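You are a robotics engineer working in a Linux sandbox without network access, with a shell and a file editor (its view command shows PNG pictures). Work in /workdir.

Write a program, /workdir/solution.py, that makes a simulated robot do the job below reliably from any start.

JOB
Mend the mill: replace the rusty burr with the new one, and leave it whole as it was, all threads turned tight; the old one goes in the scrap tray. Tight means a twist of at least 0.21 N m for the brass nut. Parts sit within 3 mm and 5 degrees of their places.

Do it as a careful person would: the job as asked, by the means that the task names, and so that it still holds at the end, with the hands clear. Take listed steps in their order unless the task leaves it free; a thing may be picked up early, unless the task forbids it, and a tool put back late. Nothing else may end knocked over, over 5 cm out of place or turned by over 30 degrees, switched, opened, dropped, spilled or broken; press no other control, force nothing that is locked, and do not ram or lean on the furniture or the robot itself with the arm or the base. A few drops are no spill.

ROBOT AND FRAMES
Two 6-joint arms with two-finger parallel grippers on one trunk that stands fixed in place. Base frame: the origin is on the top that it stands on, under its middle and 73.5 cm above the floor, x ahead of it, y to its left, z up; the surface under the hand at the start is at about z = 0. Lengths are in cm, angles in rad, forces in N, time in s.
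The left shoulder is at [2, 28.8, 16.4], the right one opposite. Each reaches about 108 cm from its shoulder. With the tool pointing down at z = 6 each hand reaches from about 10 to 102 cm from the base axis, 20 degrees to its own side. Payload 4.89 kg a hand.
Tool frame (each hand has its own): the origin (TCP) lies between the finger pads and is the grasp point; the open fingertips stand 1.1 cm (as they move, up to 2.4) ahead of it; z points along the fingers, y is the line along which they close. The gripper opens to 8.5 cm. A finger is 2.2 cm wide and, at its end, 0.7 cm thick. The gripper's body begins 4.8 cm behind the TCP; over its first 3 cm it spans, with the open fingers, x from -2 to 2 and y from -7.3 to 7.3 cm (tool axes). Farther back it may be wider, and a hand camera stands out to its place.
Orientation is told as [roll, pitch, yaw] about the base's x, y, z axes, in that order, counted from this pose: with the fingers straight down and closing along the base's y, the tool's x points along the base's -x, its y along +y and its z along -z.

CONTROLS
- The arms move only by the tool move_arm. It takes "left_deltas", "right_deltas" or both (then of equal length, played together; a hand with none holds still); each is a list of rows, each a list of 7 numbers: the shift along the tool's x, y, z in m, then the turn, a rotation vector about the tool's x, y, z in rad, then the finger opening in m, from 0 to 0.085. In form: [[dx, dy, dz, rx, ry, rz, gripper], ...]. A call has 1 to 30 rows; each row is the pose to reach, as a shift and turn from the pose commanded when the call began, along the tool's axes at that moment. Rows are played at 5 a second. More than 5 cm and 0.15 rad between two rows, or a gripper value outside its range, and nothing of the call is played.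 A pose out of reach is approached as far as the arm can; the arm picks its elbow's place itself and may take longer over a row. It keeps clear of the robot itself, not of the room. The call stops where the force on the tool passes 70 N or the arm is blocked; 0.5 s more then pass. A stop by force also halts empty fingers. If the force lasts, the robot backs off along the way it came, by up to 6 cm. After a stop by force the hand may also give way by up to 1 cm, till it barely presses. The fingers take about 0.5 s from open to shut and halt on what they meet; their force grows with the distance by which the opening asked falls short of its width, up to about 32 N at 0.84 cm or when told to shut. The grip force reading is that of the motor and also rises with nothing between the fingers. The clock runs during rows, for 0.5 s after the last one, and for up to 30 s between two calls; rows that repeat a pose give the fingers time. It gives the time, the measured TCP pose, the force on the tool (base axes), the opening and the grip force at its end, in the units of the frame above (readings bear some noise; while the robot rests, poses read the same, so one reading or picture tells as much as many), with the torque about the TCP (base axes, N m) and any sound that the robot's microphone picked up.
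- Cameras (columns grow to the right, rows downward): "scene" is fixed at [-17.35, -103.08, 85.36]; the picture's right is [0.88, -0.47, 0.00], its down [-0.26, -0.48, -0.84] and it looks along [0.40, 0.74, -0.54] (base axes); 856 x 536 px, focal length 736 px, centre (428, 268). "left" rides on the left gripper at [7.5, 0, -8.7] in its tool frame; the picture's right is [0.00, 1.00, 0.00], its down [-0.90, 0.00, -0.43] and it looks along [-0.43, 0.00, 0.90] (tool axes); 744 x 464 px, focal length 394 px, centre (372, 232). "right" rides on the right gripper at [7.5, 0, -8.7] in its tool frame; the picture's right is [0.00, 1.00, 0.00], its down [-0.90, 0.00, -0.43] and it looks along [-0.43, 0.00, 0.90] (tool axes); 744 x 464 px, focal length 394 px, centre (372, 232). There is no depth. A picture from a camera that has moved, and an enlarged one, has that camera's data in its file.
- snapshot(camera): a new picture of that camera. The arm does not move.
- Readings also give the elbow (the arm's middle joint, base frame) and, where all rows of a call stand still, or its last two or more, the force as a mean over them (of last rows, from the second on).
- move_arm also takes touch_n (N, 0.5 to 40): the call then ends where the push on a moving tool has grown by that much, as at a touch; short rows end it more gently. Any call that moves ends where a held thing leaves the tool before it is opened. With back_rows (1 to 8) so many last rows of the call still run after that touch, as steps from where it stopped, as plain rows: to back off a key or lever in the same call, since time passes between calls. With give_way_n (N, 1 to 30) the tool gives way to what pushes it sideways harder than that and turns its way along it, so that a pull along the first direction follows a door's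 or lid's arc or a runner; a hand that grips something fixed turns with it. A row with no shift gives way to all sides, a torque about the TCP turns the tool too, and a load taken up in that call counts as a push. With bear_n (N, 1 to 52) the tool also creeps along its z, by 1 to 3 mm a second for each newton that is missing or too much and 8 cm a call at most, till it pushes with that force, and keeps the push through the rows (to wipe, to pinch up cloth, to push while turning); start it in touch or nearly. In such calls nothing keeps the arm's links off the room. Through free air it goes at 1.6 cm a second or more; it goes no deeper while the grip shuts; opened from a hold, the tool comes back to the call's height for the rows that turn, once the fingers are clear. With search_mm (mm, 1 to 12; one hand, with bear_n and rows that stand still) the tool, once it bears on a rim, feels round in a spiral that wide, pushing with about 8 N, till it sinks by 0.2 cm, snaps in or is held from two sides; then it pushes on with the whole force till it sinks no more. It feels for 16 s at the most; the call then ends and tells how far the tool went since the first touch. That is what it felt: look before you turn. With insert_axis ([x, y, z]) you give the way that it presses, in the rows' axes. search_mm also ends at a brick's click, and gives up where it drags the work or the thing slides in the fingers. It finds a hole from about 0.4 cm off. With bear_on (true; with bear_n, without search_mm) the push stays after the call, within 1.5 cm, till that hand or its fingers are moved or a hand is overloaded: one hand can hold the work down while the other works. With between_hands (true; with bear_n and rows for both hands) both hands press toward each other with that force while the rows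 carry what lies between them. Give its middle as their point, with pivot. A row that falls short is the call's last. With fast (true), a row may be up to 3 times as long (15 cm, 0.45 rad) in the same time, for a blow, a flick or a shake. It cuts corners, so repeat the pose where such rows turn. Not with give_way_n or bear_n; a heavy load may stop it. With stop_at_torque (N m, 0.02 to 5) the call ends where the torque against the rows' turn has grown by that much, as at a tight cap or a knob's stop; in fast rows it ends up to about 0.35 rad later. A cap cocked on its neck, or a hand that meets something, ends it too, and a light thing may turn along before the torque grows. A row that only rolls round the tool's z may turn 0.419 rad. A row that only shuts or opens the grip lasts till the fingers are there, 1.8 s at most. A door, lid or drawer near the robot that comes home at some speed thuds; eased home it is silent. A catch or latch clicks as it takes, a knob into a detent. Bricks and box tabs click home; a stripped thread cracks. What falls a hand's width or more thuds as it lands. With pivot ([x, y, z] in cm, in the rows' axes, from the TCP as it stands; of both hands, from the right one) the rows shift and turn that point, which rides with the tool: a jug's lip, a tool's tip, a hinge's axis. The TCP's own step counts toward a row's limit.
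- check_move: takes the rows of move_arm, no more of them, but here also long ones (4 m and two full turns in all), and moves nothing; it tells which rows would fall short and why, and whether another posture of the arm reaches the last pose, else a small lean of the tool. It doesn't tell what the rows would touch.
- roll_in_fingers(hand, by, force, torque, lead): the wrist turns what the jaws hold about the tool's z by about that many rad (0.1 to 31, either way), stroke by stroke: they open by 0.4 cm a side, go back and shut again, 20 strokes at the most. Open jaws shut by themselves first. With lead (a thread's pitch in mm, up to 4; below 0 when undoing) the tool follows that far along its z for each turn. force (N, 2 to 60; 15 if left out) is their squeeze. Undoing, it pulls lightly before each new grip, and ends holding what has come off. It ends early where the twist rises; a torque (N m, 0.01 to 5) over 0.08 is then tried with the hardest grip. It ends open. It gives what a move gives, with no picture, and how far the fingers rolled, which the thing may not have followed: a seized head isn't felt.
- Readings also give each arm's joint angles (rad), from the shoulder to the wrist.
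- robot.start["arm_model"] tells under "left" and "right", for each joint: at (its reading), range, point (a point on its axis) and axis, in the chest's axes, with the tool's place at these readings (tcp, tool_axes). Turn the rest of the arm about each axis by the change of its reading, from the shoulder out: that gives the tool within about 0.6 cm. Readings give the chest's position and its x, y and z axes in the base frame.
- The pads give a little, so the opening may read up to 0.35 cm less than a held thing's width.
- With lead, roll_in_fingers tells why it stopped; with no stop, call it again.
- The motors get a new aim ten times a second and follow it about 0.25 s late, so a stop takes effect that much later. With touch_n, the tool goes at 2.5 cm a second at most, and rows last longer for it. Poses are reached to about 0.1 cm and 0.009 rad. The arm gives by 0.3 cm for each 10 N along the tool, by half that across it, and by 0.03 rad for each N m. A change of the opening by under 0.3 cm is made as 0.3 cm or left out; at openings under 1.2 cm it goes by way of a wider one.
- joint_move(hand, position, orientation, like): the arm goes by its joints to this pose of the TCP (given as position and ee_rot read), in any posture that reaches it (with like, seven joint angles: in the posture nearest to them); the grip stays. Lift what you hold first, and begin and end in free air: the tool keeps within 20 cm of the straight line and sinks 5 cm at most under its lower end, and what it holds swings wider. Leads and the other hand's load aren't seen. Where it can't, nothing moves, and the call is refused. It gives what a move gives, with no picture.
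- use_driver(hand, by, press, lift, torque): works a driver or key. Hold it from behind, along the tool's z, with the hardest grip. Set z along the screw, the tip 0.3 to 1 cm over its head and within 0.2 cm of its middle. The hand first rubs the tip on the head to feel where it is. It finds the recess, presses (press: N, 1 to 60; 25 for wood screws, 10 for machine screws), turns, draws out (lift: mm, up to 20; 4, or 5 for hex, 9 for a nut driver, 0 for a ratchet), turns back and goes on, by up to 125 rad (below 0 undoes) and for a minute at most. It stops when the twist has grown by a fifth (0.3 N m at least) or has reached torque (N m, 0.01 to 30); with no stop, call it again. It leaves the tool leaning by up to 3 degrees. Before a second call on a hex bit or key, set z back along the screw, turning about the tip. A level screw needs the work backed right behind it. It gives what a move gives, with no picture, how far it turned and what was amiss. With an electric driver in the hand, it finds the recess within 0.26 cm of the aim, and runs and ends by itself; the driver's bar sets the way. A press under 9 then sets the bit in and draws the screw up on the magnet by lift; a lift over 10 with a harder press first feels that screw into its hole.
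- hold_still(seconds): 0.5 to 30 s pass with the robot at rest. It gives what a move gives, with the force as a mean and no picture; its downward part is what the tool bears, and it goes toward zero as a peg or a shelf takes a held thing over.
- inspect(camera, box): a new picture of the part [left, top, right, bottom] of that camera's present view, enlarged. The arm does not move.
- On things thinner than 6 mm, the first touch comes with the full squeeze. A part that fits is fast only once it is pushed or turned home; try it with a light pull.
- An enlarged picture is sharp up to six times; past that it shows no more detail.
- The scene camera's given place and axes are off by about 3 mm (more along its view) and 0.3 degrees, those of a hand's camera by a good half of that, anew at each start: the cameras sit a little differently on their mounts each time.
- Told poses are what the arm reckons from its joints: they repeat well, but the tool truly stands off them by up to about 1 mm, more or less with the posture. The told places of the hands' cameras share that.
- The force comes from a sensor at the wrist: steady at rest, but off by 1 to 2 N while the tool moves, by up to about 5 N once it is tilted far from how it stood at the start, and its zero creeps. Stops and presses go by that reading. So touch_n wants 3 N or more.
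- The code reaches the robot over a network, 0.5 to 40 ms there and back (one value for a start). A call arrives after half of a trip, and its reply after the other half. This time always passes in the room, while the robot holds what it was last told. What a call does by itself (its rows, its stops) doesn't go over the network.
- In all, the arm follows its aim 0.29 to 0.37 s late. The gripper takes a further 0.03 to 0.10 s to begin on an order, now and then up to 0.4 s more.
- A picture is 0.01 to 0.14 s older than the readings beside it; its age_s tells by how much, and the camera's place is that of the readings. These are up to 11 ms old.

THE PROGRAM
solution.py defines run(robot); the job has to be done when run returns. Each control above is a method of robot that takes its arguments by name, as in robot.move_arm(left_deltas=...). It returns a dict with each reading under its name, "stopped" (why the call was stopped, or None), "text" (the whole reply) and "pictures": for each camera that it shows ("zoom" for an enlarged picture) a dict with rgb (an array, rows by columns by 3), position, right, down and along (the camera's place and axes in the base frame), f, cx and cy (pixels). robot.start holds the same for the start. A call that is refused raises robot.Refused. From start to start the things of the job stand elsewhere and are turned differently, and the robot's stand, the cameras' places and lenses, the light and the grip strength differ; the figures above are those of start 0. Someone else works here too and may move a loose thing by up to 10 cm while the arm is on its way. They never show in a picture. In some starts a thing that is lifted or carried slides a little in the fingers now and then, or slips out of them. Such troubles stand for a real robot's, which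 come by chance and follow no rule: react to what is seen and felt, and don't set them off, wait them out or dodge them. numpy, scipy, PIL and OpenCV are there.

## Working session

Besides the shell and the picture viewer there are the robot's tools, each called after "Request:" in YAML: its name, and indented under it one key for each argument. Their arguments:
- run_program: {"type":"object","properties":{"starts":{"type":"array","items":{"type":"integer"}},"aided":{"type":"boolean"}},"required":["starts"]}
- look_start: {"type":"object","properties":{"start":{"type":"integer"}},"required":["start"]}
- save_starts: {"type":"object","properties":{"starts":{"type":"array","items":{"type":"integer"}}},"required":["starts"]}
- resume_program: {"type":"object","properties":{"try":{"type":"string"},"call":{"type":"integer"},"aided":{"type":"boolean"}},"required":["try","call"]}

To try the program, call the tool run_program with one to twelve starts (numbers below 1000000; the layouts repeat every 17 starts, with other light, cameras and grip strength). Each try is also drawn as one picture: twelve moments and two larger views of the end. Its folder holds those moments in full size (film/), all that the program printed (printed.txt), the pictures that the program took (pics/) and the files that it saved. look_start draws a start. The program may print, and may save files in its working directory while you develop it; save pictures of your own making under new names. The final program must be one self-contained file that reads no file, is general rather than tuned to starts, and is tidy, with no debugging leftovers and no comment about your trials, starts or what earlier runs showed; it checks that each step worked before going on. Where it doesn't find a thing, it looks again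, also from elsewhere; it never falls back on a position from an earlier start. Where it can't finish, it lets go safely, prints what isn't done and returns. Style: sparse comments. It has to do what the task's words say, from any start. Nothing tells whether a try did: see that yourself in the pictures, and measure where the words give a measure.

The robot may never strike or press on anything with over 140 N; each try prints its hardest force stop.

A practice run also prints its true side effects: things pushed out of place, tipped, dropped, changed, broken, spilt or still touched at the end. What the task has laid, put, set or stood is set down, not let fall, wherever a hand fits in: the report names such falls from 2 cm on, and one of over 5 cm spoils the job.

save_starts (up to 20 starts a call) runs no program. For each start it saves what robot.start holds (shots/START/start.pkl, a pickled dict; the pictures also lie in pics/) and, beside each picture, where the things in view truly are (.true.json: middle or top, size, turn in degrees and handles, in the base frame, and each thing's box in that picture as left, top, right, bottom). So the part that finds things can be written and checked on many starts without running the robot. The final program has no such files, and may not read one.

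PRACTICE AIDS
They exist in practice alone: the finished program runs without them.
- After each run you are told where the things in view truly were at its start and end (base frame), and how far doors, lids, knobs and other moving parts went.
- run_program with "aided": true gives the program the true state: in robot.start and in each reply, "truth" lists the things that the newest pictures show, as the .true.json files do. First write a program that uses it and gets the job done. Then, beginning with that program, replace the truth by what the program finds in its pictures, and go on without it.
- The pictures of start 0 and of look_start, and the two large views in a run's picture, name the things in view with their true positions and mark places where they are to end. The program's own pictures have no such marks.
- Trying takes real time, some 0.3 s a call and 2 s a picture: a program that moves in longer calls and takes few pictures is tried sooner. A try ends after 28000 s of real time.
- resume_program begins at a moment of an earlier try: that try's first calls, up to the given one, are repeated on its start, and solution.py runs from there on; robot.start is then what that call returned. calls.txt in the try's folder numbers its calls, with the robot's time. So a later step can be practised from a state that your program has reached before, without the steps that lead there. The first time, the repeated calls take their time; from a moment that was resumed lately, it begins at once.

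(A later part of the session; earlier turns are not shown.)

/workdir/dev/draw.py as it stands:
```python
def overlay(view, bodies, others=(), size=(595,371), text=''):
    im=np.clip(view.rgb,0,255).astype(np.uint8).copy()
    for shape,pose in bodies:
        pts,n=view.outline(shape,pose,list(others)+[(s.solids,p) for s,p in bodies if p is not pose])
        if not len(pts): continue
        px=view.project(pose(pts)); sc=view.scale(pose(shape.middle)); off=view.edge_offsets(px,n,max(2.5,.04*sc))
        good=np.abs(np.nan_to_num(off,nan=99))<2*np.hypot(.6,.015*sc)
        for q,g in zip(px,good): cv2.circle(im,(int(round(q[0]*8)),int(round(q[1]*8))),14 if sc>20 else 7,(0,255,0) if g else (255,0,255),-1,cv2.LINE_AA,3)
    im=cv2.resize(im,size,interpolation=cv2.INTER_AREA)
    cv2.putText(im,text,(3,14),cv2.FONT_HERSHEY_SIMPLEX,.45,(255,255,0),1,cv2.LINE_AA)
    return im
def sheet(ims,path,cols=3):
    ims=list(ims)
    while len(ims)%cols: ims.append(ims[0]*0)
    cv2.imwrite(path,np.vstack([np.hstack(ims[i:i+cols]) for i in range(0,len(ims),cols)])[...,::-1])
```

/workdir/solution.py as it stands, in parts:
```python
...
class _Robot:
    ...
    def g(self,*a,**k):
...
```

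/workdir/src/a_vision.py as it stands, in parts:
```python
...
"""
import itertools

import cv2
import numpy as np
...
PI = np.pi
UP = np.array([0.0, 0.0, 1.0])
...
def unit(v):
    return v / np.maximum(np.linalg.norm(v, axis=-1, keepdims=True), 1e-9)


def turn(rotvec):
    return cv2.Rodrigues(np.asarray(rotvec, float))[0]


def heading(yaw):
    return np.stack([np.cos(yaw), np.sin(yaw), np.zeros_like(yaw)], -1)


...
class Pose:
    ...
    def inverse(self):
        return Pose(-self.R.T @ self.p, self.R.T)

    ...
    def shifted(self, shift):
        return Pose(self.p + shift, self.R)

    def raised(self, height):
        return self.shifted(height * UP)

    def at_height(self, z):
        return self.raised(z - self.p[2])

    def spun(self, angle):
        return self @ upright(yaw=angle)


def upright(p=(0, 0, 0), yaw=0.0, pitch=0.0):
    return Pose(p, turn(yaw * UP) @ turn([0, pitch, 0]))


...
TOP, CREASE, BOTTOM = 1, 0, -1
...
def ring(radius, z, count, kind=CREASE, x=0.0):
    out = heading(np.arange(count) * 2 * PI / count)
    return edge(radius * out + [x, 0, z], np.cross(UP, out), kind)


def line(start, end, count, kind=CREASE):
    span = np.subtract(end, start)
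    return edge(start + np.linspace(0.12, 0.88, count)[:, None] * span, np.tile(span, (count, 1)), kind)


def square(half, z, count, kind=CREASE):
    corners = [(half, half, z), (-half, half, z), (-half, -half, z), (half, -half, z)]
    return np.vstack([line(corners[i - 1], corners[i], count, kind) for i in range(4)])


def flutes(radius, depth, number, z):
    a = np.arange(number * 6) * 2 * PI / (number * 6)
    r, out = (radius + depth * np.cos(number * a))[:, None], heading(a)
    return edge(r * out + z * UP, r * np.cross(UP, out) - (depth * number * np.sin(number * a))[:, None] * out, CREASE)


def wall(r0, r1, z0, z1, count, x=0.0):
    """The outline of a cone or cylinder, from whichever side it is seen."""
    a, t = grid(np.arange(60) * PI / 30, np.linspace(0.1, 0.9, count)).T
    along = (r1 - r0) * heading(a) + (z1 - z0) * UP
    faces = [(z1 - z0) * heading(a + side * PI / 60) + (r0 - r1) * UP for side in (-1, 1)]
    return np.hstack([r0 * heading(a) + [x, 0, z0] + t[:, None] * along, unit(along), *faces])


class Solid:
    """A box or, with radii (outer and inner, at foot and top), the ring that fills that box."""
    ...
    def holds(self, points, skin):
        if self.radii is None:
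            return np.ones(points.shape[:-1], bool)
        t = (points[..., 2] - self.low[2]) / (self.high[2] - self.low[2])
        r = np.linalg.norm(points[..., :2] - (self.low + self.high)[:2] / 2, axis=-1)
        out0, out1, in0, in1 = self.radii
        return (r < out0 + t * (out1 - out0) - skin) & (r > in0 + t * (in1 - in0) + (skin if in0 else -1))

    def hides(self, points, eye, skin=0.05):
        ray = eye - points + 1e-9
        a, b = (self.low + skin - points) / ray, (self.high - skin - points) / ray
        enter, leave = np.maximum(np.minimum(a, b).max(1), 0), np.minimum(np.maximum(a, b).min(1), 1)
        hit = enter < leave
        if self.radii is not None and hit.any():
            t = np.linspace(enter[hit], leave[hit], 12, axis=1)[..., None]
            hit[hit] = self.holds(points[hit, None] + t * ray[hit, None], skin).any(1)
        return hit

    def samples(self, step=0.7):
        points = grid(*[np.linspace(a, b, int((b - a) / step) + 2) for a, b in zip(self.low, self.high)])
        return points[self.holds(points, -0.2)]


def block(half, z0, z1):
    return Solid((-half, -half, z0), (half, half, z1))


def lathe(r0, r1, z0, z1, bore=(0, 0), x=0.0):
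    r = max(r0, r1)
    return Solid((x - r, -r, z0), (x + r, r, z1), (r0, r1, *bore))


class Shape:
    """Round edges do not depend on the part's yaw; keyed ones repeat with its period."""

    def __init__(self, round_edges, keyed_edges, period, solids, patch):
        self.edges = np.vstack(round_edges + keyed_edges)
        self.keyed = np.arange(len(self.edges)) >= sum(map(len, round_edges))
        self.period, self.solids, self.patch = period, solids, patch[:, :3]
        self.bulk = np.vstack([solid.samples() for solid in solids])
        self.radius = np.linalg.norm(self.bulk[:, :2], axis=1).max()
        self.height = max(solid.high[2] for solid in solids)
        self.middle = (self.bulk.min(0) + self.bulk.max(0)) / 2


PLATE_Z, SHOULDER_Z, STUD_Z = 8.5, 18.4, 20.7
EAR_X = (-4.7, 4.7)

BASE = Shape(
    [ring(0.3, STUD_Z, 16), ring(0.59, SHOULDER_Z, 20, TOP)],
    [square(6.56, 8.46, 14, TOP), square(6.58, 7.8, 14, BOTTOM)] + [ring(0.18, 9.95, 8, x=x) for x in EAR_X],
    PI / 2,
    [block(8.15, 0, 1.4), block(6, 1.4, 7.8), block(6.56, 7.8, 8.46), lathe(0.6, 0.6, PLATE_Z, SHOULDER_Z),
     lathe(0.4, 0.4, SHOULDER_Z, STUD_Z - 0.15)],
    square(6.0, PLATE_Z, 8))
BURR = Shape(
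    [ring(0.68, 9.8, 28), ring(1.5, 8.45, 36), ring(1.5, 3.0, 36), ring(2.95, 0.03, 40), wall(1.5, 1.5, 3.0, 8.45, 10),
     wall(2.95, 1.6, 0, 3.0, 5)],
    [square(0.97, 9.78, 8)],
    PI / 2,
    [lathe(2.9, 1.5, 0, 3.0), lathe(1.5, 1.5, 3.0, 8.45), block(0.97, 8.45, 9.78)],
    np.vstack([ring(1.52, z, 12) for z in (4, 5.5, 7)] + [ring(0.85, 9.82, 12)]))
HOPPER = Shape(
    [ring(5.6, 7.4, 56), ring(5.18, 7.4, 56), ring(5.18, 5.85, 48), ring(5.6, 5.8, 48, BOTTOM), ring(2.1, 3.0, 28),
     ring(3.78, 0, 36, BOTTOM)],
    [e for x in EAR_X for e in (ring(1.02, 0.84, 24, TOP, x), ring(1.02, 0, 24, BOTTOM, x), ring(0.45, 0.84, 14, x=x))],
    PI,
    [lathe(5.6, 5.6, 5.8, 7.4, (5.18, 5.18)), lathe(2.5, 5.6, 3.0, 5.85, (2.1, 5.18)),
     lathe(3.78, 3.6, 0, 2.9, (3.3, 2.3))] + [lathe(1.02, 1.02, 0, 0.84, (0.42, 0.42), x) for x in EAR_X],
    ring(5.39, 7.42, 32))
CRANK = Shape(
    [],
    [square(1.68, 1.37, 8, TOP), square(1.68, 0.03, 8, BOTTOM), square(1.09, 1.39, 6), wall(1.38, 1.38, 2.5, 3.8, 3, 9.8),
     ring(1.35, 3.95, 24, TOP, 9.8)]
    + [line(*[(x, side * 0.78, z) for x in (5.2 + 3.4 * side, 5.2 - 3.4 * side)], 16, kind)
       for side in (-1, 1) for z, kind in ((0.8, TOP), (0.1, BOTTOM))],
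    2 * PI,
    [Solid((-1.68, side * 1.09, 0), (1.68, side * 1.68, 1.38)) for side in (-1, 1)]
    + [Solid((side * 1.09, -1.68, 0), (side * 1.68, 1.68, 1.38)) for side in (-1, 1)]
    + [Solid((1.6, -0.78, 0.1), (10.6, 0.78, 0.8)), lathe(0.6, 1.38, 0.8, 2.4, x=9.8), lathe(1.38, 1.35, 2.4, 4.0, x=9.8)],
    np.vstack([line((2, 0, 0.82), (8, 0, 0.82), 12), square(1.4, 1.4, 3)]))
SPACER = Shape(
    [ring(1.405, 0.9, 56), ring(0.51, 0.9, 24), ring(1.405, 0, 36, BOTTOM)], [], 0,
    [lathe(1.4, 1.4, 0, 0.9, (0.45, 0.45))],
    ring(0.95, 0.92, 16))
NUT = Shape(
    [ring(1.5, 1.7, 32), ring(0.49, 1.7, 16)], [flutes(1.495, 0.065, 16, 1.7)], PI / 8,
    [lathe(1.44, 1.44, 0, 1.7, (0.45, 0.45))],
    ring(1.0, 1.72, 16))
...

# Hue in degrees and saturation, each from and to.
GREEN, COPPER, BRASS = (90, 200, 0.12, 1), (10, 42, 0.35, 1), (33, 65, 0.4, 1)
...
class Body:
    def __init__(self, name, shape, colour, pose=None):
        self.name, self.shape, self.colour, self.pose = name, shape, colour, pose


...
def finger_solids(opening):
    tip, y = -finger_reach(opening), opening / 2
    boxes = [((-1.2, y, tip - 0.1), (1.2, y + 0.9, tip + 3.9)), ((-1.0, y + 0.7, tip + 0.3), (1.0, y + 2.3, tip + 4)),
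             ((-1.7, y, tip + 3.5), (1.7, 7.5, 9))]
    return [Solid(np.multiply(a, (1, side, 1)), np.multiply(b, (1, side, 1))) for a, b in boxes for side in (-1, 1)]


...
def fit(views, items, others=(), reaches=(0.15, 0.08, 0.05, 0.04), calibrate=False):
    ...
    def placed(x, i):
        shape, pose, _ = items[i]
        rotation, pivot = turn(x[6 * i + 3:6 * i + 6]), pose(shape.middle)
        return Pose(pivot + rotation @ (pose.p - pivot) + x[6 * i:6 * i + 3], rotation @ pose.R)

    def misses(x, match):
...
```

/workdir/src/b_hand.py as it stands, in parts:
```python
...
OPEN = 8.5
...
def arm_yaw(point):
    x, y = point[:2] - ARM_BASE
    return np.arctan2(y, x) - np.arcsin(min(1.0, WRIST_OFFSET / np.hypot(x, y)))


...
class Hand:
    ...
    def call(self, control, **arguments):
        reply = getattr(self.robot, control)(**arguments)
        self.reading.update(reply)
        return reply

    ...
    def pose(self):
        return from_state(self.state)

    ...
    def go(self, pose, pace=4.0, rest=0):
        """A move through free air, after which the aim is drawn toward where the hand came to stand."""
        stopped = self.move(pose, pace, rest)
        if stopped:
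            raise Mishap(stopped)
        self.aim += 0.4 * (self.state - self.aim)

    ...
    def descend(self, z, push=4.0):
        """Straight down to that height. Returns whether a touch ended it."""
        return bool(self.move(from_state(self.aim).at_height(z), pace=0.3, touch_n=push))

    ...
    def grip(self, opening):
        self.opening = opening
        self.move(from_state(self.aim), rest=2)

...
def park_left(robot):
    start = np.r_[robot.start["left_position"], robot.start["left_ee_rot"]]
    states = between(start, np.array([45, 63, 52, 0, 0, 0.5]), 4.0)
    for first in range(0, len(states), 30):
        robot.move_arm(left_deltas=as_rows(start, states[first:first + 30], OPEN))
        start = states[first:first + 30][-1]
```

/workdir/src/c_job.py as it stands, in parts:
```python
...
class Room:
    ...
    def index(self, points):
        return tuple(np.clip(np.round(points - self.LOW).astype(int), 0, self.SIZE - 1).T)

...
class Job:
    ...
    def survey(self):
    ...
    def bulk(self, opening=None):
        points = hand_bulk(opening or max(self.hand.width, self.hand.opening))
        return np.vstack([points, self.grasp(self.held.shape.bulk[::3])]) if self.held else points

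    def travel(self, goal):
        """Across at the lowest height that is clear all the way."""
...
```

View /tmp/m.jpg

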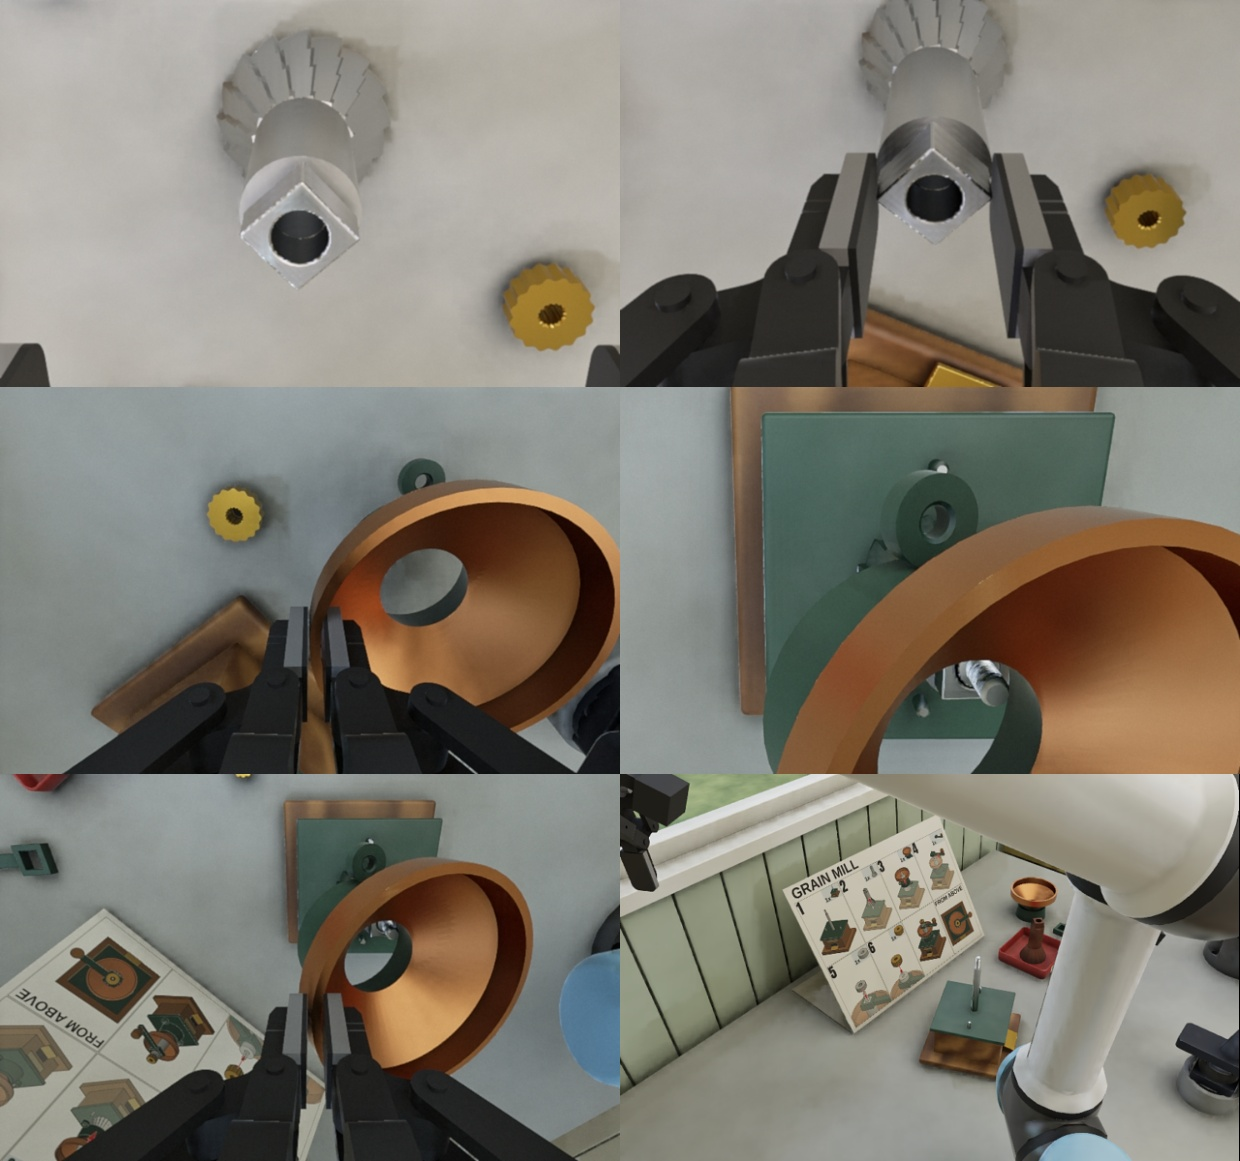

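```bash
cd /workdir && cat > dev/x.py <<'E'

def run(robot):
    j=Job(robot); h=j.hand
    park_left(robot); j.survey()
    b=j.new_burr
    def truth():
        T={t['name']:t for t in h.call('inspect',camera='right',box=[200,100,544,400]).get('truth',[])}
        return T.get('new burr')
    def note(tag):
        t=truth()
        if not t: out.append(tag+':gone'); return None
        d=h.pose.inverse(t['centre'])-[0,0,-3.4]
        if np.abs(d-last[0]).max()>0.2 or abs(t['tilt']-last[1])>1.5: out.append('%s(t%.0f):%s t%d w%.1f'%(tag,h.reading['time'],np.round(d,1),t['tilt'],h.width))
        last[:]=[d,t['tilt']]
        return t
    for k in range(6):
        out=[]; last=[np.zeros(3),0]
        yaw=arm_yaw(b.pose.p)
        h.opening=OPEN; j.travel(upright(b.pose.p+17*UP,yaw))
        t=truth()
        if not t or t['tilt']>5: print(k,'lying',t and t['centre']); return
        if np.linalg.norm(np.array(t['centre'][:2])-b.pose.p[:2])>1: out.append('moved')
        b.pose=upright([*t['centre'][:2],0]); g=upright(b.pose.p+8.3*UP,yaw)
        h.opening=4.8; h.go(g.raised(5)); h.go(g,pace=1.5); h.grip(0)
        try:
            for tag,p in (('1',g.raised(1)),('3',g.raised(3)),('9',g.raised(9)),('24',g.raised(24)),('side',g.raised(24).shifted([0,-10,0]).spun(1)),('back',g.raised(24)),('4',g.raised(4))):
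                h.go(p,pace=2.0,rest=1); t=note(tag)
                if h.width<1: out.append('LOST'); break
            if h.width>1: h.descend(7.5)
        except Mishap as e: out.append(str(e)[:60])
        h.grip(6); h.go(g.at_height(19))
        print(k,*out)
E
cat src/a_vision.py src/b_hand.py src/c_job.py dev/x.py > solution.py
```

```text
(no output)
```

Request:
run_program:
  starts: [0,3,17,18,19,20,21,22,23,24]
  aided: true

```text
start 0: the program ran to its end; ended at 101 s after 81 calls; force stops 0; side effects: none; picture: runs/021_start0/film.png
truly, at the start (base frame, cm): mill base middle [26.7, 7.1, 10.3], turned -138.0 degrees; new burr middle [41.5, -14.7, 4.9], turned 68.0 degrees; mill hopper middle [26.7, 7.1, 12.2], turned -138.0 degrees; mill crank middle [23.1, 3.9, 18.9], turned -138.0 degrees; spacer middle [26.7, 7.1, 18.8], turned -138.0 degrees; brass nut middle [26.7, 7.1, 20.1], turned -138.0 degrees; rusty burr middle [26.7, 7.1, 13.4], turned -138.0 degrees; mill scrap top [35.6, -28.1, 0.4], turned -105.0 degrees; leaflet middle [61.5, 6.7, 13.3], turned -94.0 degrees
truly, at the end (base frame, cm): mill base middle [26.7, 7.1, 10.3], turned -138.0 degrees; new burr middle [27.8, -20.3, 2.1], turned -105.0 degrees; mill hopper middle [26.7, 7.1, 12.2], turned -138.0 degrees; mill crank middle [23.1, 3.9, 18.9], turned -138.0 degrees; spacer middle [26.7, 7.1, 18.8], turned -138.0 degrees; brass nut middle [26.7, 7.1, 20.1], turned -138.0 degrees; rusty burr middle [26.7, 7.1, 13.4], turned -138.0 degrees; mill scrap top [35.5, -28.7, 0.4], turned -102.0 degrees; scrap tray middle [35.5, -28.7, 1.4], turned -102.0 degrees; leaflet middle [61.5, 6.7, 13.3], turned -94.0 degrees
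0
1
2 stopped in row 8 (right hand): the held thing left the tool;
3 lying [27.8, -20.3, 2.1]

start 3: the program ran to its end; ended at 190 s after 149 calls; force stops 0; side effects: none; picture: runs/021_start3/film.png
truly, at the start (base frame, cm): mill base middle [38.5, 16.4, 10.3], turned -66.0 degrees; new burr middle [23.2, -0.8, 4.9], turned -173.0 degrees; mill hopper middle [38.5, 16.4, 12.2], turned -66.0 degrees; mill crank middle [40.5, 12.0, 18.9], turned -66.0 degrees; spacer middle [38.5, 16.4, 18.8], turned -66.0 degrees; brass nut middle [38.5, 16.4, 20.1], turned -66.0 degrees; rusty burr middle [38.5, 16.4, 13.4], turned -66.0 degrees; mill scrap top [42.6, -13.2, 0.4], turned -89.0 degrees; scrap tray middle [42.6, -13.2, 1.4], turned -89.0 degrees
truly, at the end (base frame, cm): mill base middle [38.5, 16.4, 10.3], turned -66.0 degrees; new burr middle [23.2, -0.9, 4.9], turned -167.0 degrees; mill hopper middle [38.5, 16.4, 12.2], turned -66.0 degrees; mill crank middle [40.5, 12.0, 18.9], turned -66.0 degrees; spacer middle [38.5, 16.4, 18.8], turned -66.0 degrees; brass nut middle [38.5, 16.4, 20.1], turned -66.0 degrees; rusty burr middle [38.5, 16.4, 13.4], turned -66.0 degrees; mill scrap top [42.6, -13.2, 0.4], turned -89.0 degrees; scrap tray middle [42.6, -13.2, 1.4], turned -89.0 degrees; leaflet middle [65.8, 8.1, 13.3], turned -92.0 degrees
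0
1
2
3
4
5

start 17: the program ran to its end; ended at 182 s after 143 calls; force stops 0; side effects: none; picture: runs/021_start17/film.png
truly, at the start (base frame, cm): mill base middle [26.7, 7.1, 10.3], turned -138.0 degrees; new burr middle [41.5, -14.7, 4.9], turned 68.0 degrees; mill hopper middle [26.7, 7.1, 12.2], turned -138.0 degrees; mill crank middle [23.1, 3.9, 18.9], turned -138.0 degrees; spacer middle [26.7, 7.1, 18.8], turned -138.0 degrees; brass nut middle [26.7, 7.1, 20.1], turned -138.0 degrees; rusty burr middle [26.7, 7.1, 13.4], turned -138.0 degrees; mill scrap top [35.6, -28.1, 0.4], turned -105.0 degrees; leaflet middle [61.5, 6.7, 13.3], turned -94.0 degrees; scrap tray middle [35.6, -28.1, 1.4], turned -105.0 degrees
truly, at the end (base frame, cm): mill base middle [26.7, 7.1, 10.3], turned -138.0 degrees; new burr middle [41.7, -17.4, 4.9], turned 79.0 degrees; mill hopper middle [26.7, 7.1, 12.2], turned -138.0 degrees; mill crank middle [23.1, 3.9, 18.9], turned -138.0 degrees; spacer middle [26.7, 7.1, 18.8], turned -138.0 degrees; brass nut middle [26.7, 7.1, 20.1], turned -138.0 degrees; rusty burr middle [26.7, 7.1, 13.4], turned -138.0 degrees; mill scrap top [35.6, -28.1, 0.4], turned -105.0 degrees; scrap tray middle [35.6, -28.1, 1.4], turned -105.0 degrees; leaflet middle [61.5, 6.7, 13.3], turned -94.0 degrees
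0
1 stopped in row 4 (right hand): the held thing left the tool;
2 moved
3
4 24(t139):[-0.1  0.  -0.2] t0 w3.1
5

start 18: the program ran to its end; ended at 192 s after 149 calls; force stops 0; side effects: none; picture: runs/021_start18/film.png
truly, at the start (base frame, cm): mill base middle [40.4, 5.9, 10.3], turned -95.0 degrees; new burr middle [21.9, -7.7, 4.9], turned 157.0 degrees; mill hopper middle [40.4, 5.9, 12.2], turned -95.0 degrees; mill crank middle [39.9, 1.2, 18.9], turned -95.0 degrees; spacer middle [40.4, 5.9, 18.8], turned -95.0 degrees; brass nut middle [40.4, 5.9, 20.1], turned -95.0 degrees; rusty burr middle [40.4, 5.9, 13.4], turned -95.0 degrees; mill scrap top [39.3, -26.7, 0.4], turned -121.0 degrees; leaflet middle [66.2, -0.7, 13.3], turned -85.0 degrees; scrap tray middle [39.3, -26.7, 1.4], turned -121.0 degrees
truly, at the end (base frame, cm): mill base middle [40.4, 5.9, 10.3], turned -95.0 degrees; new burr middle [22.2, -8.1, 4.9], turned 152.0 degrees; mill hopper middle [40.4, 5.9, 12.2], turned -95.0 degrees; mill crank middle [39.9, 1.2, 18.9], turned -95.0 degrees; spacer middle [40.4, 5.9, 18.8], turned -95.0 degrees; brass nut middle [40.4, 5.9, 20.1], turned -95.0 degrees; rusty burr middle [40.4, 5.9, 13.4], turned -95.0 degrees; mill scrap top [39.3, -26.7, 0.4], turned -121.0 degrees; scrap tray middle [39.3, -26.7, 1.4], turned -121.0 degrees
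0
1 4(t74):[-0.1 -0.  -0.7] t0 w2.9
2 back(t99):[-0.  -0.  -0.6] t0 w2.9
3
4
5

start 19: the program ran to its end; ended at 185 s after 149 calls; force stops 0; side effects: none; picture: runs/021_start19/film.png
truly, at the start (base frame, cm): mill base middle [26.5, 6.7, 10.3], turned -91.0 degrees; new burr middle [44.4, -12.2, 4.9], turned 110.0 degrees; mill hopper middle [26.5, 6.7, 12.2], turned -91.0 degrees; mill crank middle [26.4, 1.9, 18.9], turned -91.0 degrees; spacer middle [26.5, 6.7, 18.8], turned -91.0 degrees; brass nut middle [26.5, 6.7, 20.1], turned -91.0 degrees; rusty burr middle [26.5, 6.7, 13.4], turned -91.0 degrees; mill scrap top [46.6, -33.0, 0.4], turned -105.0 degrees; leaflet middle [68.5, 2.4, 13.3], turned -92.0 degrees; scrap tray middle [46.6, -33.0, 1.4], turned -105.0 degrees
truly, at the end (base frame, cm): mill base middle [26.5, 6.7, 10.3], turned -91.0 degrees; new burr middle [44.1, -11.5, 4.9], turned 110.0 degrees; mill scrap top [46.6, -33.0, 0.4], turned -105.0 degrees; scrap tray middle [46.6, -33.0, 1.4], turned -105.0 degrees; leaflet middle [68.5, 2.4, 13.3], turned -92.0 degrees
0
1
2
3
4
5

start 20: the program ran to its end; ended at 198 s after 149 calls; force stops 0; side effects: none; picture: runs/021_start20/film.png
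truly, at the start (base frame, cm): mill base middle [38.5, 16.4, 10.3], turned -66.0 degrees; new burr middle [23.2, -0.8, 4.9], turned -173.0 degrees; mill hopper middle [38.5, 16.4, 12.2], turned -66.0 degrees; mill crank middle [40.5, 12.0, 18.9], turned -66.0 degrees; spacer middle [38.5, 16.4, 18.8], turned -66.0 degrees; brass nut middle [38.5, 16.4, 20.1], turned -66.0 degrees; rusty burr middle [38.5, 16.4, 13.4], turned -66.0 degrees; mill scrap top [42.6, -13.2, 0.4], turned -89.0 degrees; leaflet middle [65.8, 8.1, 13.3], turned -92.0 degrees; scrap tray middle [42.6, -13.2, 1.4], turned -89.0 degrees
truly, at the end (base frame, cm): mill base middle [38.5, 16.4, 10.3], turned -66.0 degrees; new burr middle [22.7, -0.3, 4.9], turned -166.0 degrees; mill hopper middle [38.5, 16.4, 12.2], turned -66.0 degrees; mill crank middle [40.5, 12.0, 18.9], turned -66.0 degrees; spacer middle [38.5, 16.4, 18.8], turned -66.0 degrees; brass nut middle [38.5, 16.4, 20.1], turned -66.0 degrees; rusty burr middle [38.5, 16.4, 13.4], turned -66.0 degrees; mill scrap top [42.6, -13.2, 0.4], turned -89.0 degrees; scrap tray middle [42.6, -13.2, 1.4], turned -89.0 degrees; leaflet middle [65.8, 8.1, 13.3], turned -92.0 degrees
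0
1
2
3
4 back(t158):[-0.1  0.1  0.1] t0 w3.0
5

start 21: the program ran to its end; ended at 178 s after 149 calls; force stops 0; side effects: none; picture: runs/021_start21/film.png
truly, at the start (base frame, cm): mill base middle [25.5, 11.5, 10.3], turned -79.0 degrees; new burr middle [25.1, -5.4, 4.9], turned 25.0 degrees; mill hopper middle [25.6, 11.5, 12.2], turned -79.0 degrees; mill crank middle [26.5, 6.8, 18.9], turned -79.0 degrees; spacer middle [25.6, 11.5, 18.8], turned -79.0 degrees; brass nut middle [25.6, 11.5, 20.1], turned -79.0 degrees; rusty burr middle [25.6, 11.5, 13.4], turned -79.0 degrees; mill scrap top [25.9, -23.6, 0.4], turned 18.0 degrees; leaflet middle [55.7, -1.5, 13.3], turned -72.0 degrees; scrap tray middle [25.9, -23.6, 1.4], turned 18.0 degrees
truly, at the end (base frame, cm): mill base middle [25.5, 11.5, 10.3], turned -79.0 degrees; new burr middle [24.8, -5.6, 4.9], turned 26.0 degrees; mill hopper middle [25.6, 11.5, 12.2], turned -79.0 degrees; mill crank middle [26.5, 6.8, 18.9], turned -79.0 degrees; mill scrap top [25.9, -23.6, 0.4], turned 18.0 degrees; scrap tray middle [25.9, -23.6, 1.4], turned 18.0 degrees; leaflet middle [55.7, -1.5, 13.3], turned -72.0 degrees
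0
1
2
3
4
5

start 22: the program ran to its end; ended at 188 s after 149 calls; force stops 0; side effects: none; picture: runs/021_start22/film.png
truly, at the start (base frame, cm): mill base middle [24.8, 7.6, 10.3], turned -143.0 degrees; new burr middle [46.9, 7.1, 4.9], turned 46.0 degrees; mill hopper middle [24.8, 7.6, 12.2], turned -143.0 degrees; mill crank middle [21.0, 4.7, 18.9], turned -143.0 degrees; spacer middle [24.8, 7.6, 18.8], turned -143.0 degrees; brass nut middle [24.8, 7.6, 20.1], turned -143.0 degrees; rusty burr middle [24.8, 7.6, 13.4], turned -143.0 degrees; mill scrap top [36.1, -24.2, 0.4], turned -77.0 degrees; scrap tray middle [36.1, -24.2, 1.4], turned -77.0 degrees; leaflet middle [64.1, 4.8, 13.3], turned -94.0 degrees
truly, at the end (base frame, cm): mill base middle [24.8, 7.6, 10.3], turned -143.0 degrees; new burr middle [47.1, 7.4, 4.9], turned 39.0 degrees; mill hopper middle [24.8, 7.6, 12.2], turned -143.0 degrees; mill crank middle [21.0, 4.7, 18.9], turned -143.0 degrees; spacer middle [24.8, 7.6, 18.8], turned -143.0 degrees; brass nut middle [24.8, 7.6, 20.1], turned -143.0 degrees; rusty burr middle [24.8, 7.6, 13.4], turned -143.0 degrees; mill scrap top [36.1, -24.2, 0.4], turned -77.0 degrees; leaflet middle [64.1, 4.8, 13.3], turned -94.0 degrees; scrap tray middle [36.1, -24.2, 1.4], turned -77.0 degrees
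0
1
2
3
4
5

start 23: the program ran to its end; ended at 175 s after 141 calls; force stops 0; side effects: none; picture: runs/021_start23/film.png
truly, at the start (base frame, cm): mill base middle [43.6, 1.7, 10.3], turned -125.0 degrees; new burr middle [24.3, -11.9, 4.9], turned -120.0 degrees; mill hopper middle [43.6, 1.7, 12.2], turned -125.0 degrees; mill crank middle [40.8, -2.2, 18.9], turned -125.0 degrees; spacer middle [43.6, 1.7, 18.8], turned -125.0 degrees; brass nut middle [43.6, 1.7, 20.1], turned -125.0 degrees; rusty burr middle [43.6, 1.7, 13.4], turned -125.0 degrees; mill scrap top [45.9, -26.6, 0.4], turned -79.0 degrees; scrap tray middle [45.9, -26.6, 1.4], turned -79.0 degrees; leaflet middle [69.7, 2.4, 13.3], turned -85.0 degrees
truly, at the end (base frame, cm): mill base middle [43.6, 1.7, 10.3], turned -125.0 degrees; new burr middle [24.3, -11.6, 4.9], turned -113.0 degrees; mill hopper middle [43.6, 1.7, 12.2], turned -125.0 degrees; mill crank middle [40.8, -2.2, 18.9], turned -125.0 degrees; spacer middle [43.6, 1.7, 18.8], turned -125.0 degrees; brass nut middle [43.6, 1.7, 20.1], turned -125.0 degrees; rusty burr middle [43.6, 1.7, 13.4], turned -125.0 degrees; mill scrap top [45.9, -26.6, 0.4], turned -79.0 degrees; scrap tray middle [45.9, -26.6, 1.4], turned -79.0 degrees
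0
1
2
3
4
5 stopped in row 7 (right hand): the held thing left the tool;

start 24: the program ran to its end; ended at 175 s after 142 calls; force stops 0; side effects: none; picture: runs/021_start24/film.png
truly, at the start (base frame, cm): mill base middle [26.5, 14.9, 10.3], turned -90.0 degrees; new burr middle [28.3, -8.3, 4.9], turned -170.0 degrees; mill hopper middle [26.5, 14.9, 12.2], turned -90.0 degrees; mill crank middle [26.5, 10.1, 18.9], turned -91.0 degrees; spacer middle [26.5, 14.9, 18.8], turned -90.0 degrees; brass nut middle [26.5, 14.9, 20.1], turned -90.0 degrees; rusty burr middle [26.5, 14.9, 13.4], turned -90.0 degrees; leaflet middle [54.6, 16.8, 13.3], turned -84.0 degrees; scrap tray middle [42.2, -23.0, 1.4], turned -62.0 degrees
truly, at the end (base frame, cm): mill base middle [26.5, 14.9, 10.3], turned -90.0 degrees; new burr middle [28.8, -20.9, 4.9], turned -115.0 degrees; mill hopper middle [26.5, 14.9, 12.2], turned -90.0 degrees; mill scrap top [42.2, -23.0, 0.4], turned -62.0 degrees; scrap tray middle [42.2, -23.0, 1.4], turned -62.0 degrees; leaflet middle [54.6, 16.8, 13.3], turned -84.0 degrees
0
1
2 stopped in row 6 (right hand): the held thing left the tool;
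3 moved
4
5 stopped in row 5 (right hand): the held thing left the tool;
```

```bash
cd /workdir && for s in 0 17 23 24; do echo "== $s"; grep -n -i -e 'left' -e stop runs/021_start$s/calls.txt | head -5; done; sed -n '56,81p' runs/021_start0/calls.txt | tr '\n' ';'; echo; ls runs/021_start0/pics | tail -4; ls runs/021_start0/film; ls runs/021_start0
```

```text
== 0
== 17
== 23
== 24
56 76.1 s move_arm;57 77.3 s move_arm;58 78.2 s move_arm;59 79.2 s move_arm;60 79.3 s inspect;61 80.7 s move_arm;62 82.2 s move_arm;63 83.6 s move_arm;64 84.7 s move_arm;65 84.7 s inspect;66 85.8 s move_arm;67 85.8 s inspect;68 87.2 s move_arm;69 87.3 s inspect;70 89.7 s move_arm;71 89.8 s inspect;72 92.2 s move_arm;73 92.3 s inspect;74 94.7 s move_arm;75 94.8 s inspect;76 96.7 s move_arm;77 98.4 s move_arm;78 99.2 s move_arm;79 100.1 s move_arm;80 101.1 s move_arm;81 101.2 s inspect;
091_zoom.json
091_zoom.png
098_zoom.json
098_zoom.png
00_0s.png
01_11s.png
02_21s.png
03_31s.png
04_43s.png
05_49s.png
06_60s.png
07_65s.png
08_76s.png
09_87s.png
10_92s.png
11_101s.png
calls.txt
film
film.png
pics
printed.txt
solution.py
```

View /workdir/runs/021_start0/film.png

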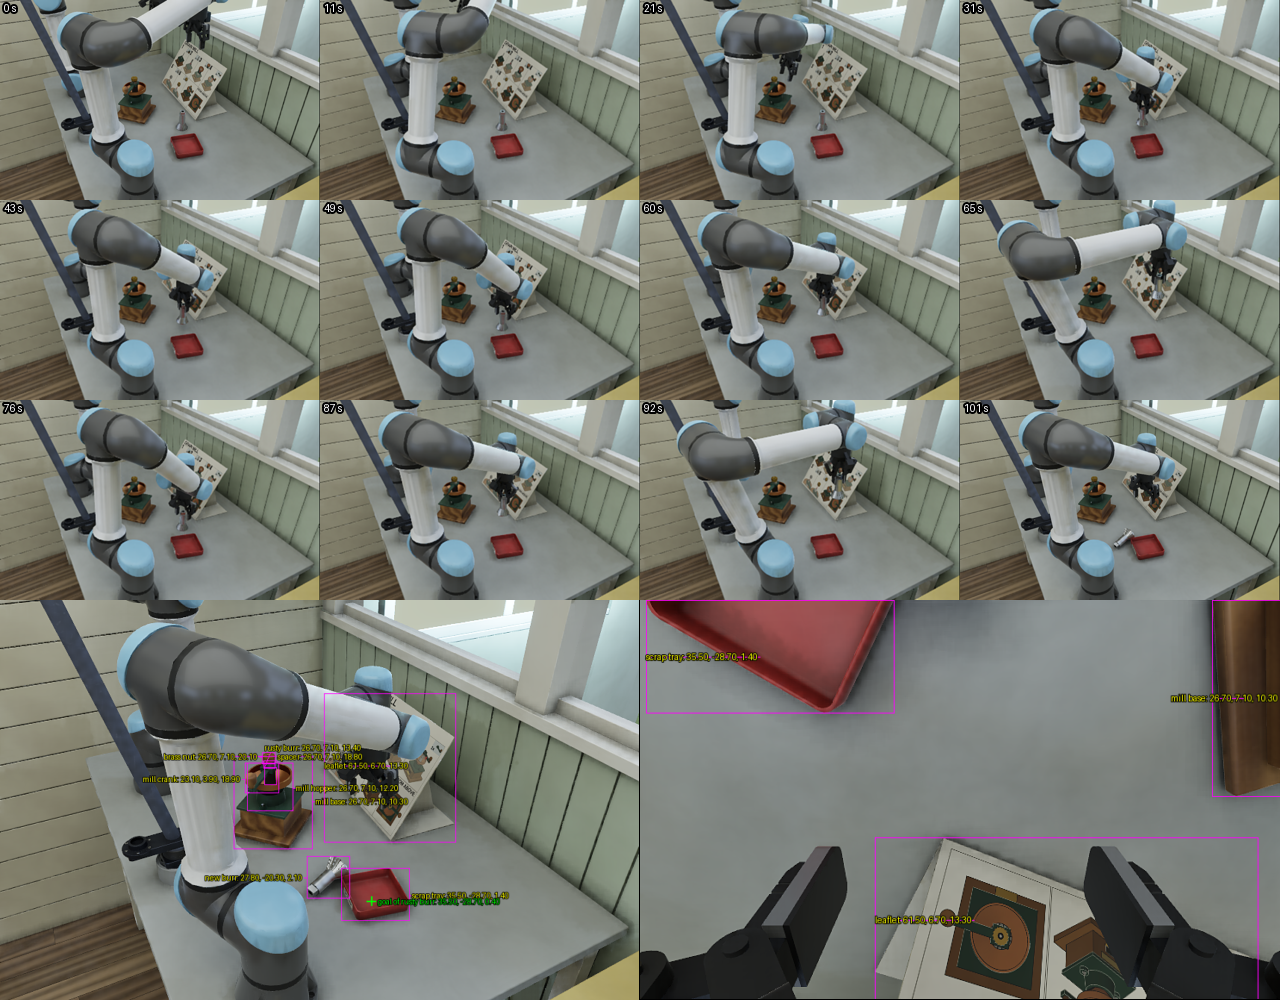

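```bash
cd /workdir && python3 - <<'E'
for s in (0,17,23,24):
    L=[l.split() for l in open(f'runs/021_start{s}/calls.txt')]
    L=[l for l in L if l[0].isdigit()]
    print(s,''.join('i' if l[3]=='inspect' else 'm' if l[3]=='move_arm' else '.' for l in L))
E
ls runs/021_start24/film; python3 dev/mont.py 2>&1 | tail -3; cat dev/mont.py; ls start0/pics; cat dev/truth.py | head -30
```

```text
0 mmm.mm.mm.mmmimmmmimimimimimimimmmmmimmmmimimimimimimimmmmmimmmmimimimimimimmmmmi
17 mmm.mm.mm.mmmimmmmimimimimimimimmmmmimmmmimimimimmmmmimmmmimimimimimimimmmmmimmmmimimimimimimimmmmmimmmmimimimimimimimmmmmimmmmimimimimimimimmm
23 mmm.mm.mm.mmmimmmmimimimimimimimmmmmimmmmimimimimimimimmmmmimmmmimimimimimimimmmmmimmmmimimimimimimimmmmmimmmmimimimimimimimmmmmimmmmimimimmm
24 mmm.mm.mm.mmmimmmmimimimimimimimmmmmimmmmimimimimimimimmmmmimmmmimimimimimmmmmimmmmimimimimimimimmmmmmimmmmimimimimimimimmmmmimmmmimimimimimmm
00_0s.png
01_12s.png
02_33s.png
03_45s.png
04_62s.png
05_72s.png
06_90s.png
07_101s.png
08_124s.png
09_138s.png
10_163s.png
11_175s.png
    out,cols=sys.argv[1],int(sys.argv[2]); fs=sys.argv[3:]
             ~~~~~~~~^^^
IndexError: list index out of range
import sys
from PIL import Image, ImageDraw
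out,cols=sys.argv[1],int(sys.argv[2]); fs=sys.argv[3:]
sc=1
if fs[0].startswith('s='): sc=float(fs[0][2:]); fs=fs[1:]
ims=[Image.open(f).convert('RGB') for f in fs]
ims=[i.resize((int(i.width*sc),int(i.height*sc)),Image.LANCZOS) if sc!=1 else i for i in ims]
w=max(i.width for i in ims);h=max(i.height for i in ims)
W=Image.new('RGB',(w*cols,h*((len(ims)+cols-1)//cols)))
for k,i in enumerate(ims):
    W.paste(i,((k%cols)*w,(k//cols)*h)); ImageDraw.Draw(W).text(((k%cols)*w+3,(k//cols)*h+3),fs[k][-28:],fill=(255,255,0))
W.save(out)
000_left.json
000_left.png
000_right.json
000_right.png
000_scene.json
000_scene.png
import json,glob
def truth_of(s):
    T={}
    for f in glob.glob('/workdir/shots/%d/pics/*.true.json'%(s%17)):
        for t in json.load(open(f))['things']: T[t['name']]=t
    return T
if __name__=='__main__':
    for s in range(17):
        T=truth_of(s)
        print(s,' | '.join('%s %s %s'%(n,T[n]['centre'][:2],T[n]['yaw']) if n in T else n+' ?' for n in ('mill base','new burr','scrap tray','leaflet')), [n for n in T if n not in ('mill base','new burr','scrap tray','leaflet','mill hopper','mill crank','spacer','brass nut','rusty burr','mill scrap')])
```

```bash
cd /workdir && cp -r src src_v020 && python3 - <<'E'
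import re
p='src/a_vision.py'; s=open(p).read()
s=s.replace('''import itertools

import cv2''','''import heapq
import itertools
from functools import lru_cache

import cv2''')
s=s.replace('''    def spun(self, angle):
        return self @ upright(yaw=angle)


def upright(p=(0, 0, 0), yaw=0.0, pitch=0.0):
    return Pose(p, turn(yaw * UP) @ turn([0, pitch, 0]))
''','''    def backed(self, distance):
        return self.shifted(distance * self.R[:, 2])

    def spun(self, angle):
        return self @ upright(yaw=angle)

    def turned(self, rotvec, pivot):
        rotation = turn(rotvec)
        return Pose(pivot + rotation @ (self.p - pivot), rotation @ self.R)


def upright(p=(0, 0, 0), yaw=0.0, pitch=0.0):
    return Pose(p, turn(yaw * UP) @ turn([0, pitch, 0]))


def standing(direction):
    """The least turn that makes this direction point up."""
    return turn(unit(np.cross(direction, UP) + [0, 1e-6, 0]) * np.arccos(np.clip(direction[2], -1, 1)))


def directions(tilt, count):
    return np.sin(tilt) * heading(np.arange(count) * 2 * PI / count) + np.cos(tilt) * UP


def apart(a, b):
    return np.linalg.norm((a - b)[..., :2], axis=-1)
''')
s=s.replace('''    def hides(self, points, eye, skin=0.05):''','''    def touches(self, points):
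        return self.holds(points[((points > self.low) & (points < self.high)).all(1)], 0).any()

    def hides(self, points, eye, skin=0.05):''')
s=s.replace('''        return points[self.holds(points, -0.2)]''','''        return points[self.holds(points, -0.3 * step)]''')
s=s.replace('''    """Round edges do not depend on the part's yaw; keyed ones repeat with its period."""

    def __init__(self, round_edges, keyed_edges, period, solids, patch):
        self.edges = np.vstack(round_edges + keyed_edges)
        self.keyed = np.arange(len(self.edges)) >= sum(map(len, round_edges))
        self.period, self.solids, self.patch = period, solids, patch[:, :3]
        self.bulk = np.vstack([solid.samples() for solid in solids])
        self.radius = np.linalg.norm(self.bulk[:, :2], axis=1).max()
        self.height = max(solid.high[2] for solid in solids)
        self.middle = (self.bulk.min(0) + self.bulk.max(0)) / 2
''','''    """Round edges do not depend on the part's yaw; keyed ones repeat with its period.

    The patch is where its colour is read. Rests are the directions in it that can point up
    while it lies on the table: upright, on its side, upside down.
    """

    def __init__(self, round_edges, keyed_edges, period, solids, patch, rests=()):
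        self.edges = np.vstack(round_edges + keyed_edges)
        self.keyed = np.arange(len(self.edges)) >= sum(map(len, round_edges))
        self.round = bool(round_edges)
        self.period, self.solids, self.patch = period, solids, np.vstack(patch)[:, :3]
        self.rests = [np.reshape(rest, (-1, 3)) for rest in (UP, *rests)]
        self.bulk, self.fine = (np.vstack([solid.samples(step) for solid in solids]) for step in (0.7, 0.28))
        self.radius = np.linalg.norm(self.bulk[:, :2], axis=1).max()
        self.middle = (self.bulk.min(0) + self.bulk.max(0)) / 2
        self.extent = np.linalg.norm(self.bulk - self.middle, axis=1).max()
''')
a=s.index('BASE = Shape('); b=s.index('# Hue in degrees')
s=s[:a]+'''BASE = Shape(
    [],
    [ring(0.3, STUD_Z, 16), ring(0.59, SHOULDER_Z, 20, TOP), square(6.56, 8.46, 14, TOP), square(6.58, 7.8, 14, BOTTOM)]
    + [ring(0.18, 9.95, 8, x=x) for x in EAR_X],
    PI / 2,
    [block(8.15, 0, 1.4), block(6, 1.4, 7.8), block(6.56, 7.8, 8.46), lathe(0.6, 0.6, PLATE_Z, SHOULDER_Z),
     lathe(0.4, 0.4, SHOULDER_Z, STUD_Z - 0.15)] + [lathe(0.2, 0.2, PLATE_Z, 9.85, x=x) for x in EAR_X],
    [square(6.0, PLATE_Z, 8)])
BURR = Shape(
    [ring(0.68, 9.8, 28), ring(1.5, 8.45, 36), ring(1.5, 3.0, 36), ring(2.95, 0.03, 40), ring(0.68, 0, 16),
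     wall(1.5, 1.5, 3.0, 8.45, 10), wall(2.95, 1.6, 0, 3.0, 5)],
    [square(0.97, 9.78, 8)],
    PI / 2,
    [lathe(2.9, 1.5, 0, 3.0), lathe(1.5, 1.5, 3.0, 8.45), block(0.97, 8.45, 9.78)],
    [ring(1.52, z, 12) for z in (4, 5.5, 7)] + [ring(0.85, 9.82, 12)],
    [directions(1.74, 24)])
HOPPER = Shape(
    [ring(5.6, 7.4, 56), ring(5.18, 7.4, 56), ring(5.18, 5.85, 48), ring(5.6, 5.8, 48, BOTTOM), ring(2.1, 3.0, 28),
     ring(3.78, 0, 36, BOTTOM), ring(3.3, 0, 36), wall(3.78, 3.6, 0, 2.9, 5), wall(2.5, 5.6, 3.0, 5.85, 6)],
    [e for x in EAR_X for e in (ring(1.02, 0.84, 24, TOP, x), ring(1.02, 0, 24, BOTTOM, x), ring(0.45, 0.84, 14, x=x))],
    PI,
    [lathe(5.6, 5.6, 5.8, 7.4, (5.18, 5.18)), lathe(2.5, 5.6, 3.0, 5.85, (2.1, 5.18)),
     lathe(3.78, 3.6, 0, 2.9, (3.3, 2.3))] + [lathe(1.02, 1.02, 0, 0.84, (0.42, 0.42), x) for x in EAR_X],
    [ring(5.39, 7.42, 32), ring(5.0, 5.2, 16)],
    [directions(1.27, 24), -UP])
CRANK = Shape(
    [],
    [square(1.68, 1.37, 8, TOP), square(1.68, 0.03, 8, BOTTOM), square(1.09, 1.39, 6), square(1.09, 0, 6),
     wall(1.38, 1.38, 2.5, 3.8, 3, 9.8), ring(1.35, 3.95, 24, TOP, 9.8)]
    + [line(*[(x, side * 0.78, z) for x in (5.2 + 3.4 * side, 5.2 - 3.4 * side)], 16, kind)
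       for side in (-1, 1) for z, kind in ((0.8, TOP), (0.1, BOTTOM))],
    2 * PI,
    [Solid((-1.68, side * 1.09, 0), (1.68, side * 1.68, 1.38)) for side in (-1, 1)]
    + [Solid((side * 1.09, -1.68, 0), (side * 1.68, 1.68, 1.38)) for side in (-1, 1)]
    + [Solid((1.6, -0.78, 0.1), (10.6, 0.78, 0.8)), lathe(0.6, 1.38, 0.8, 2.4, x=9.8), lathe(1.38, 1.35, 2.4, 4.0, x=9.8)],
    [line((2, 0, z), (8, 0, z), 12) for z in (0.08, 0.82)] + [square(1.4, z, 3) for z in (-0.02, 1.4)],
    [[(0.03, side, 0) for side in (-1, 1)], (0.24, 0, -0.97)])
SPACER = Shape(
    [ring(1.405, 0.9, 56), ring(0.51, 0.9, 24), ring(1.405, 0, 36, BOTTOM), ring(0.51, 0, 24), wall(1.405, 1.405, 0, 0.9, 3)],
    [], 0,
    [lathe(1.4, 1.4, 0, 0.9, (0.45, 0.45))],
    [ring(0.95, z, 16) for z in (-0.02, 0.92)],
    [directions(PI / 2, 24)])
NUT = Shape(
    [ring(1.5, 1.7, 32), ring(0.49, 1.7, 16), ring(1.5, 0, 20, BOTTOM), ring(0.49, 0, 16), wall(1.53, 1.53, 0, 1.7, 4)],
    [flutes(1.495, 0.065, 16, 1.7)], PI / 8,
    [lathe(1.44, 1.44, 0, 1.7, (0.45, 0.45))],
    [ring(1.0, z, 16) for z in (-0.02, 1.72)] + [ring(1.5, 0.85, 12)],
    [directions(PI / 2, 24)])
TRAY = Shape(
    [], [square(6.0, 2.8, 10, TOP), square(5.8, 0, 10, BOTTOM), square(5.74, 2.8, 10, BOTTOM)], PI / 2,
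    [Solid((-6, side * 5.7, 0), (6, side * 6, 2.8)) for side in (-1, 1)]
    + [Solid((side * 5.7, -6, 0), (side * 6, 6, 2.8)) for side in (-1, 1)] + [block(5.8, 0, 0.4)],
    [square(4.2, 0.42, 5)])

'''+s[b:]
s=s.replace('''    def __init__(self, name, shape, colour, pose=None):
        self.name, self.shape, self.colour, self.pose = name, shape, colour, pose
''','''    """Its pose is None while it is not known; last_seen is then the pose that it had."""

    def __init__(self, name, shape, colour, pose=None):
        self.name, self.shape, self.colour, self.pose = name, shape, colour, pose
        self.last_seen = None

    @property
    def middle(self):
        return self.pose(self.shape.middle)

    @property
    def top(self):
        return self.pose(self.shape.bulk)[:, 2].max()

    def lose(self):
        self.pose, self.last_seen = None, self.pose or self.last_seen
''')
s=s.replace('''             ((-1.7, y, tip + 3.5), (1.7, 7.5, 9))]''','''             ((-1.7, y, tip + 3.5), (1.7, y + 3.3, 4.2)), ((-1.7, y, 4.2), (1.7, 7.5, 7))]''')
s=s.replace('''        rotation, pivot = turn(x[6 * i + 3:6 * i + 6]), pose(shape.middle)
        return Pose(pivot + rotation @ (pose.p - pivot) + x[6 * i:6 * i + 3], rotation @ pose.R)
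''','''        return pose.turned(x[6 * i + 3:6 * i + 6], pose(shape.middle)).shifted(x[6 * i:6 * i + 3])
''')
open(p,'w').write(s)
E
cat dev/t2.py; ls runs/015_start*/survey.pkl | wc -l
```

```text
import pickle,json,time,sys
exec(open('src/a_vision.py').read()); exec(open('dev/draw.py').read()); exec(open('dev/truth.py').read().split('if __name__')[0])
def views_of(s):
    err=np.zeros(6)
    return [View(p,Pose(hp,hR),w,err) for p,hp,hR,w in pickle.load(open('runs/015_start%d/survey.pkl'%s,'rb'))]
def find(V,body,z,yaws,rough,others=(),step=.4):
    r=search(V,body.shape,[upright(c,y) for c in grid(np.arange(14,60,8),np.arange(-40,41,8),[z]) for y in yaws],grid(steps(4,step),steps(4,step),[0]),step,others,rough=rough)
    out=[]
    for s,p in r:
        if all(np.linalg.norm(p.p-q.p)>2 for _,q in out): out.append((s,p))
        if len(out)==4: break
    res=[]
    for s,p in out:
        if rough:
            p=search(V,body.shape,[p.spun(a) for a in np.arange(0,body.shape.period,.1)],grid(steps(.4,.2),steps(.4,.2),[0]),.2,others)[0][1]
        (q,p),=fit(V,[(body.shape,p,RESTING)],others,reaches=(.4,.25,.15))
        res.append((s,q,colour_share(V,body,p,others),p))
    return res
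if __name__=='__main__':
  for s in [0, 1, 2, 3, 4, 5, 7, 10, 12, 13, 14, 15]:
    V=views_of(s)[:3]
    for body,z,yaws,rough in ((Body('hopper',HOPPER,COPPER),8.5,[0],True),(Body('tray',TRAY,RED),0,np.arange(8)*PI/16,False),(Body('burr',BURR,STEEL),0,[0],True)):
        t=time.time(); r=find(V,body,z,yaws,rough)
        print(s,body.name,' | '.join('%.2f %.2f %.2f (%.1f %.1f %.0f)'%(a,b,c,*p.p[:2],np.degrees(p.yaw)) for a,b,c,p in r[:3]),'t%.1f'%(time.time()-t))
12
```

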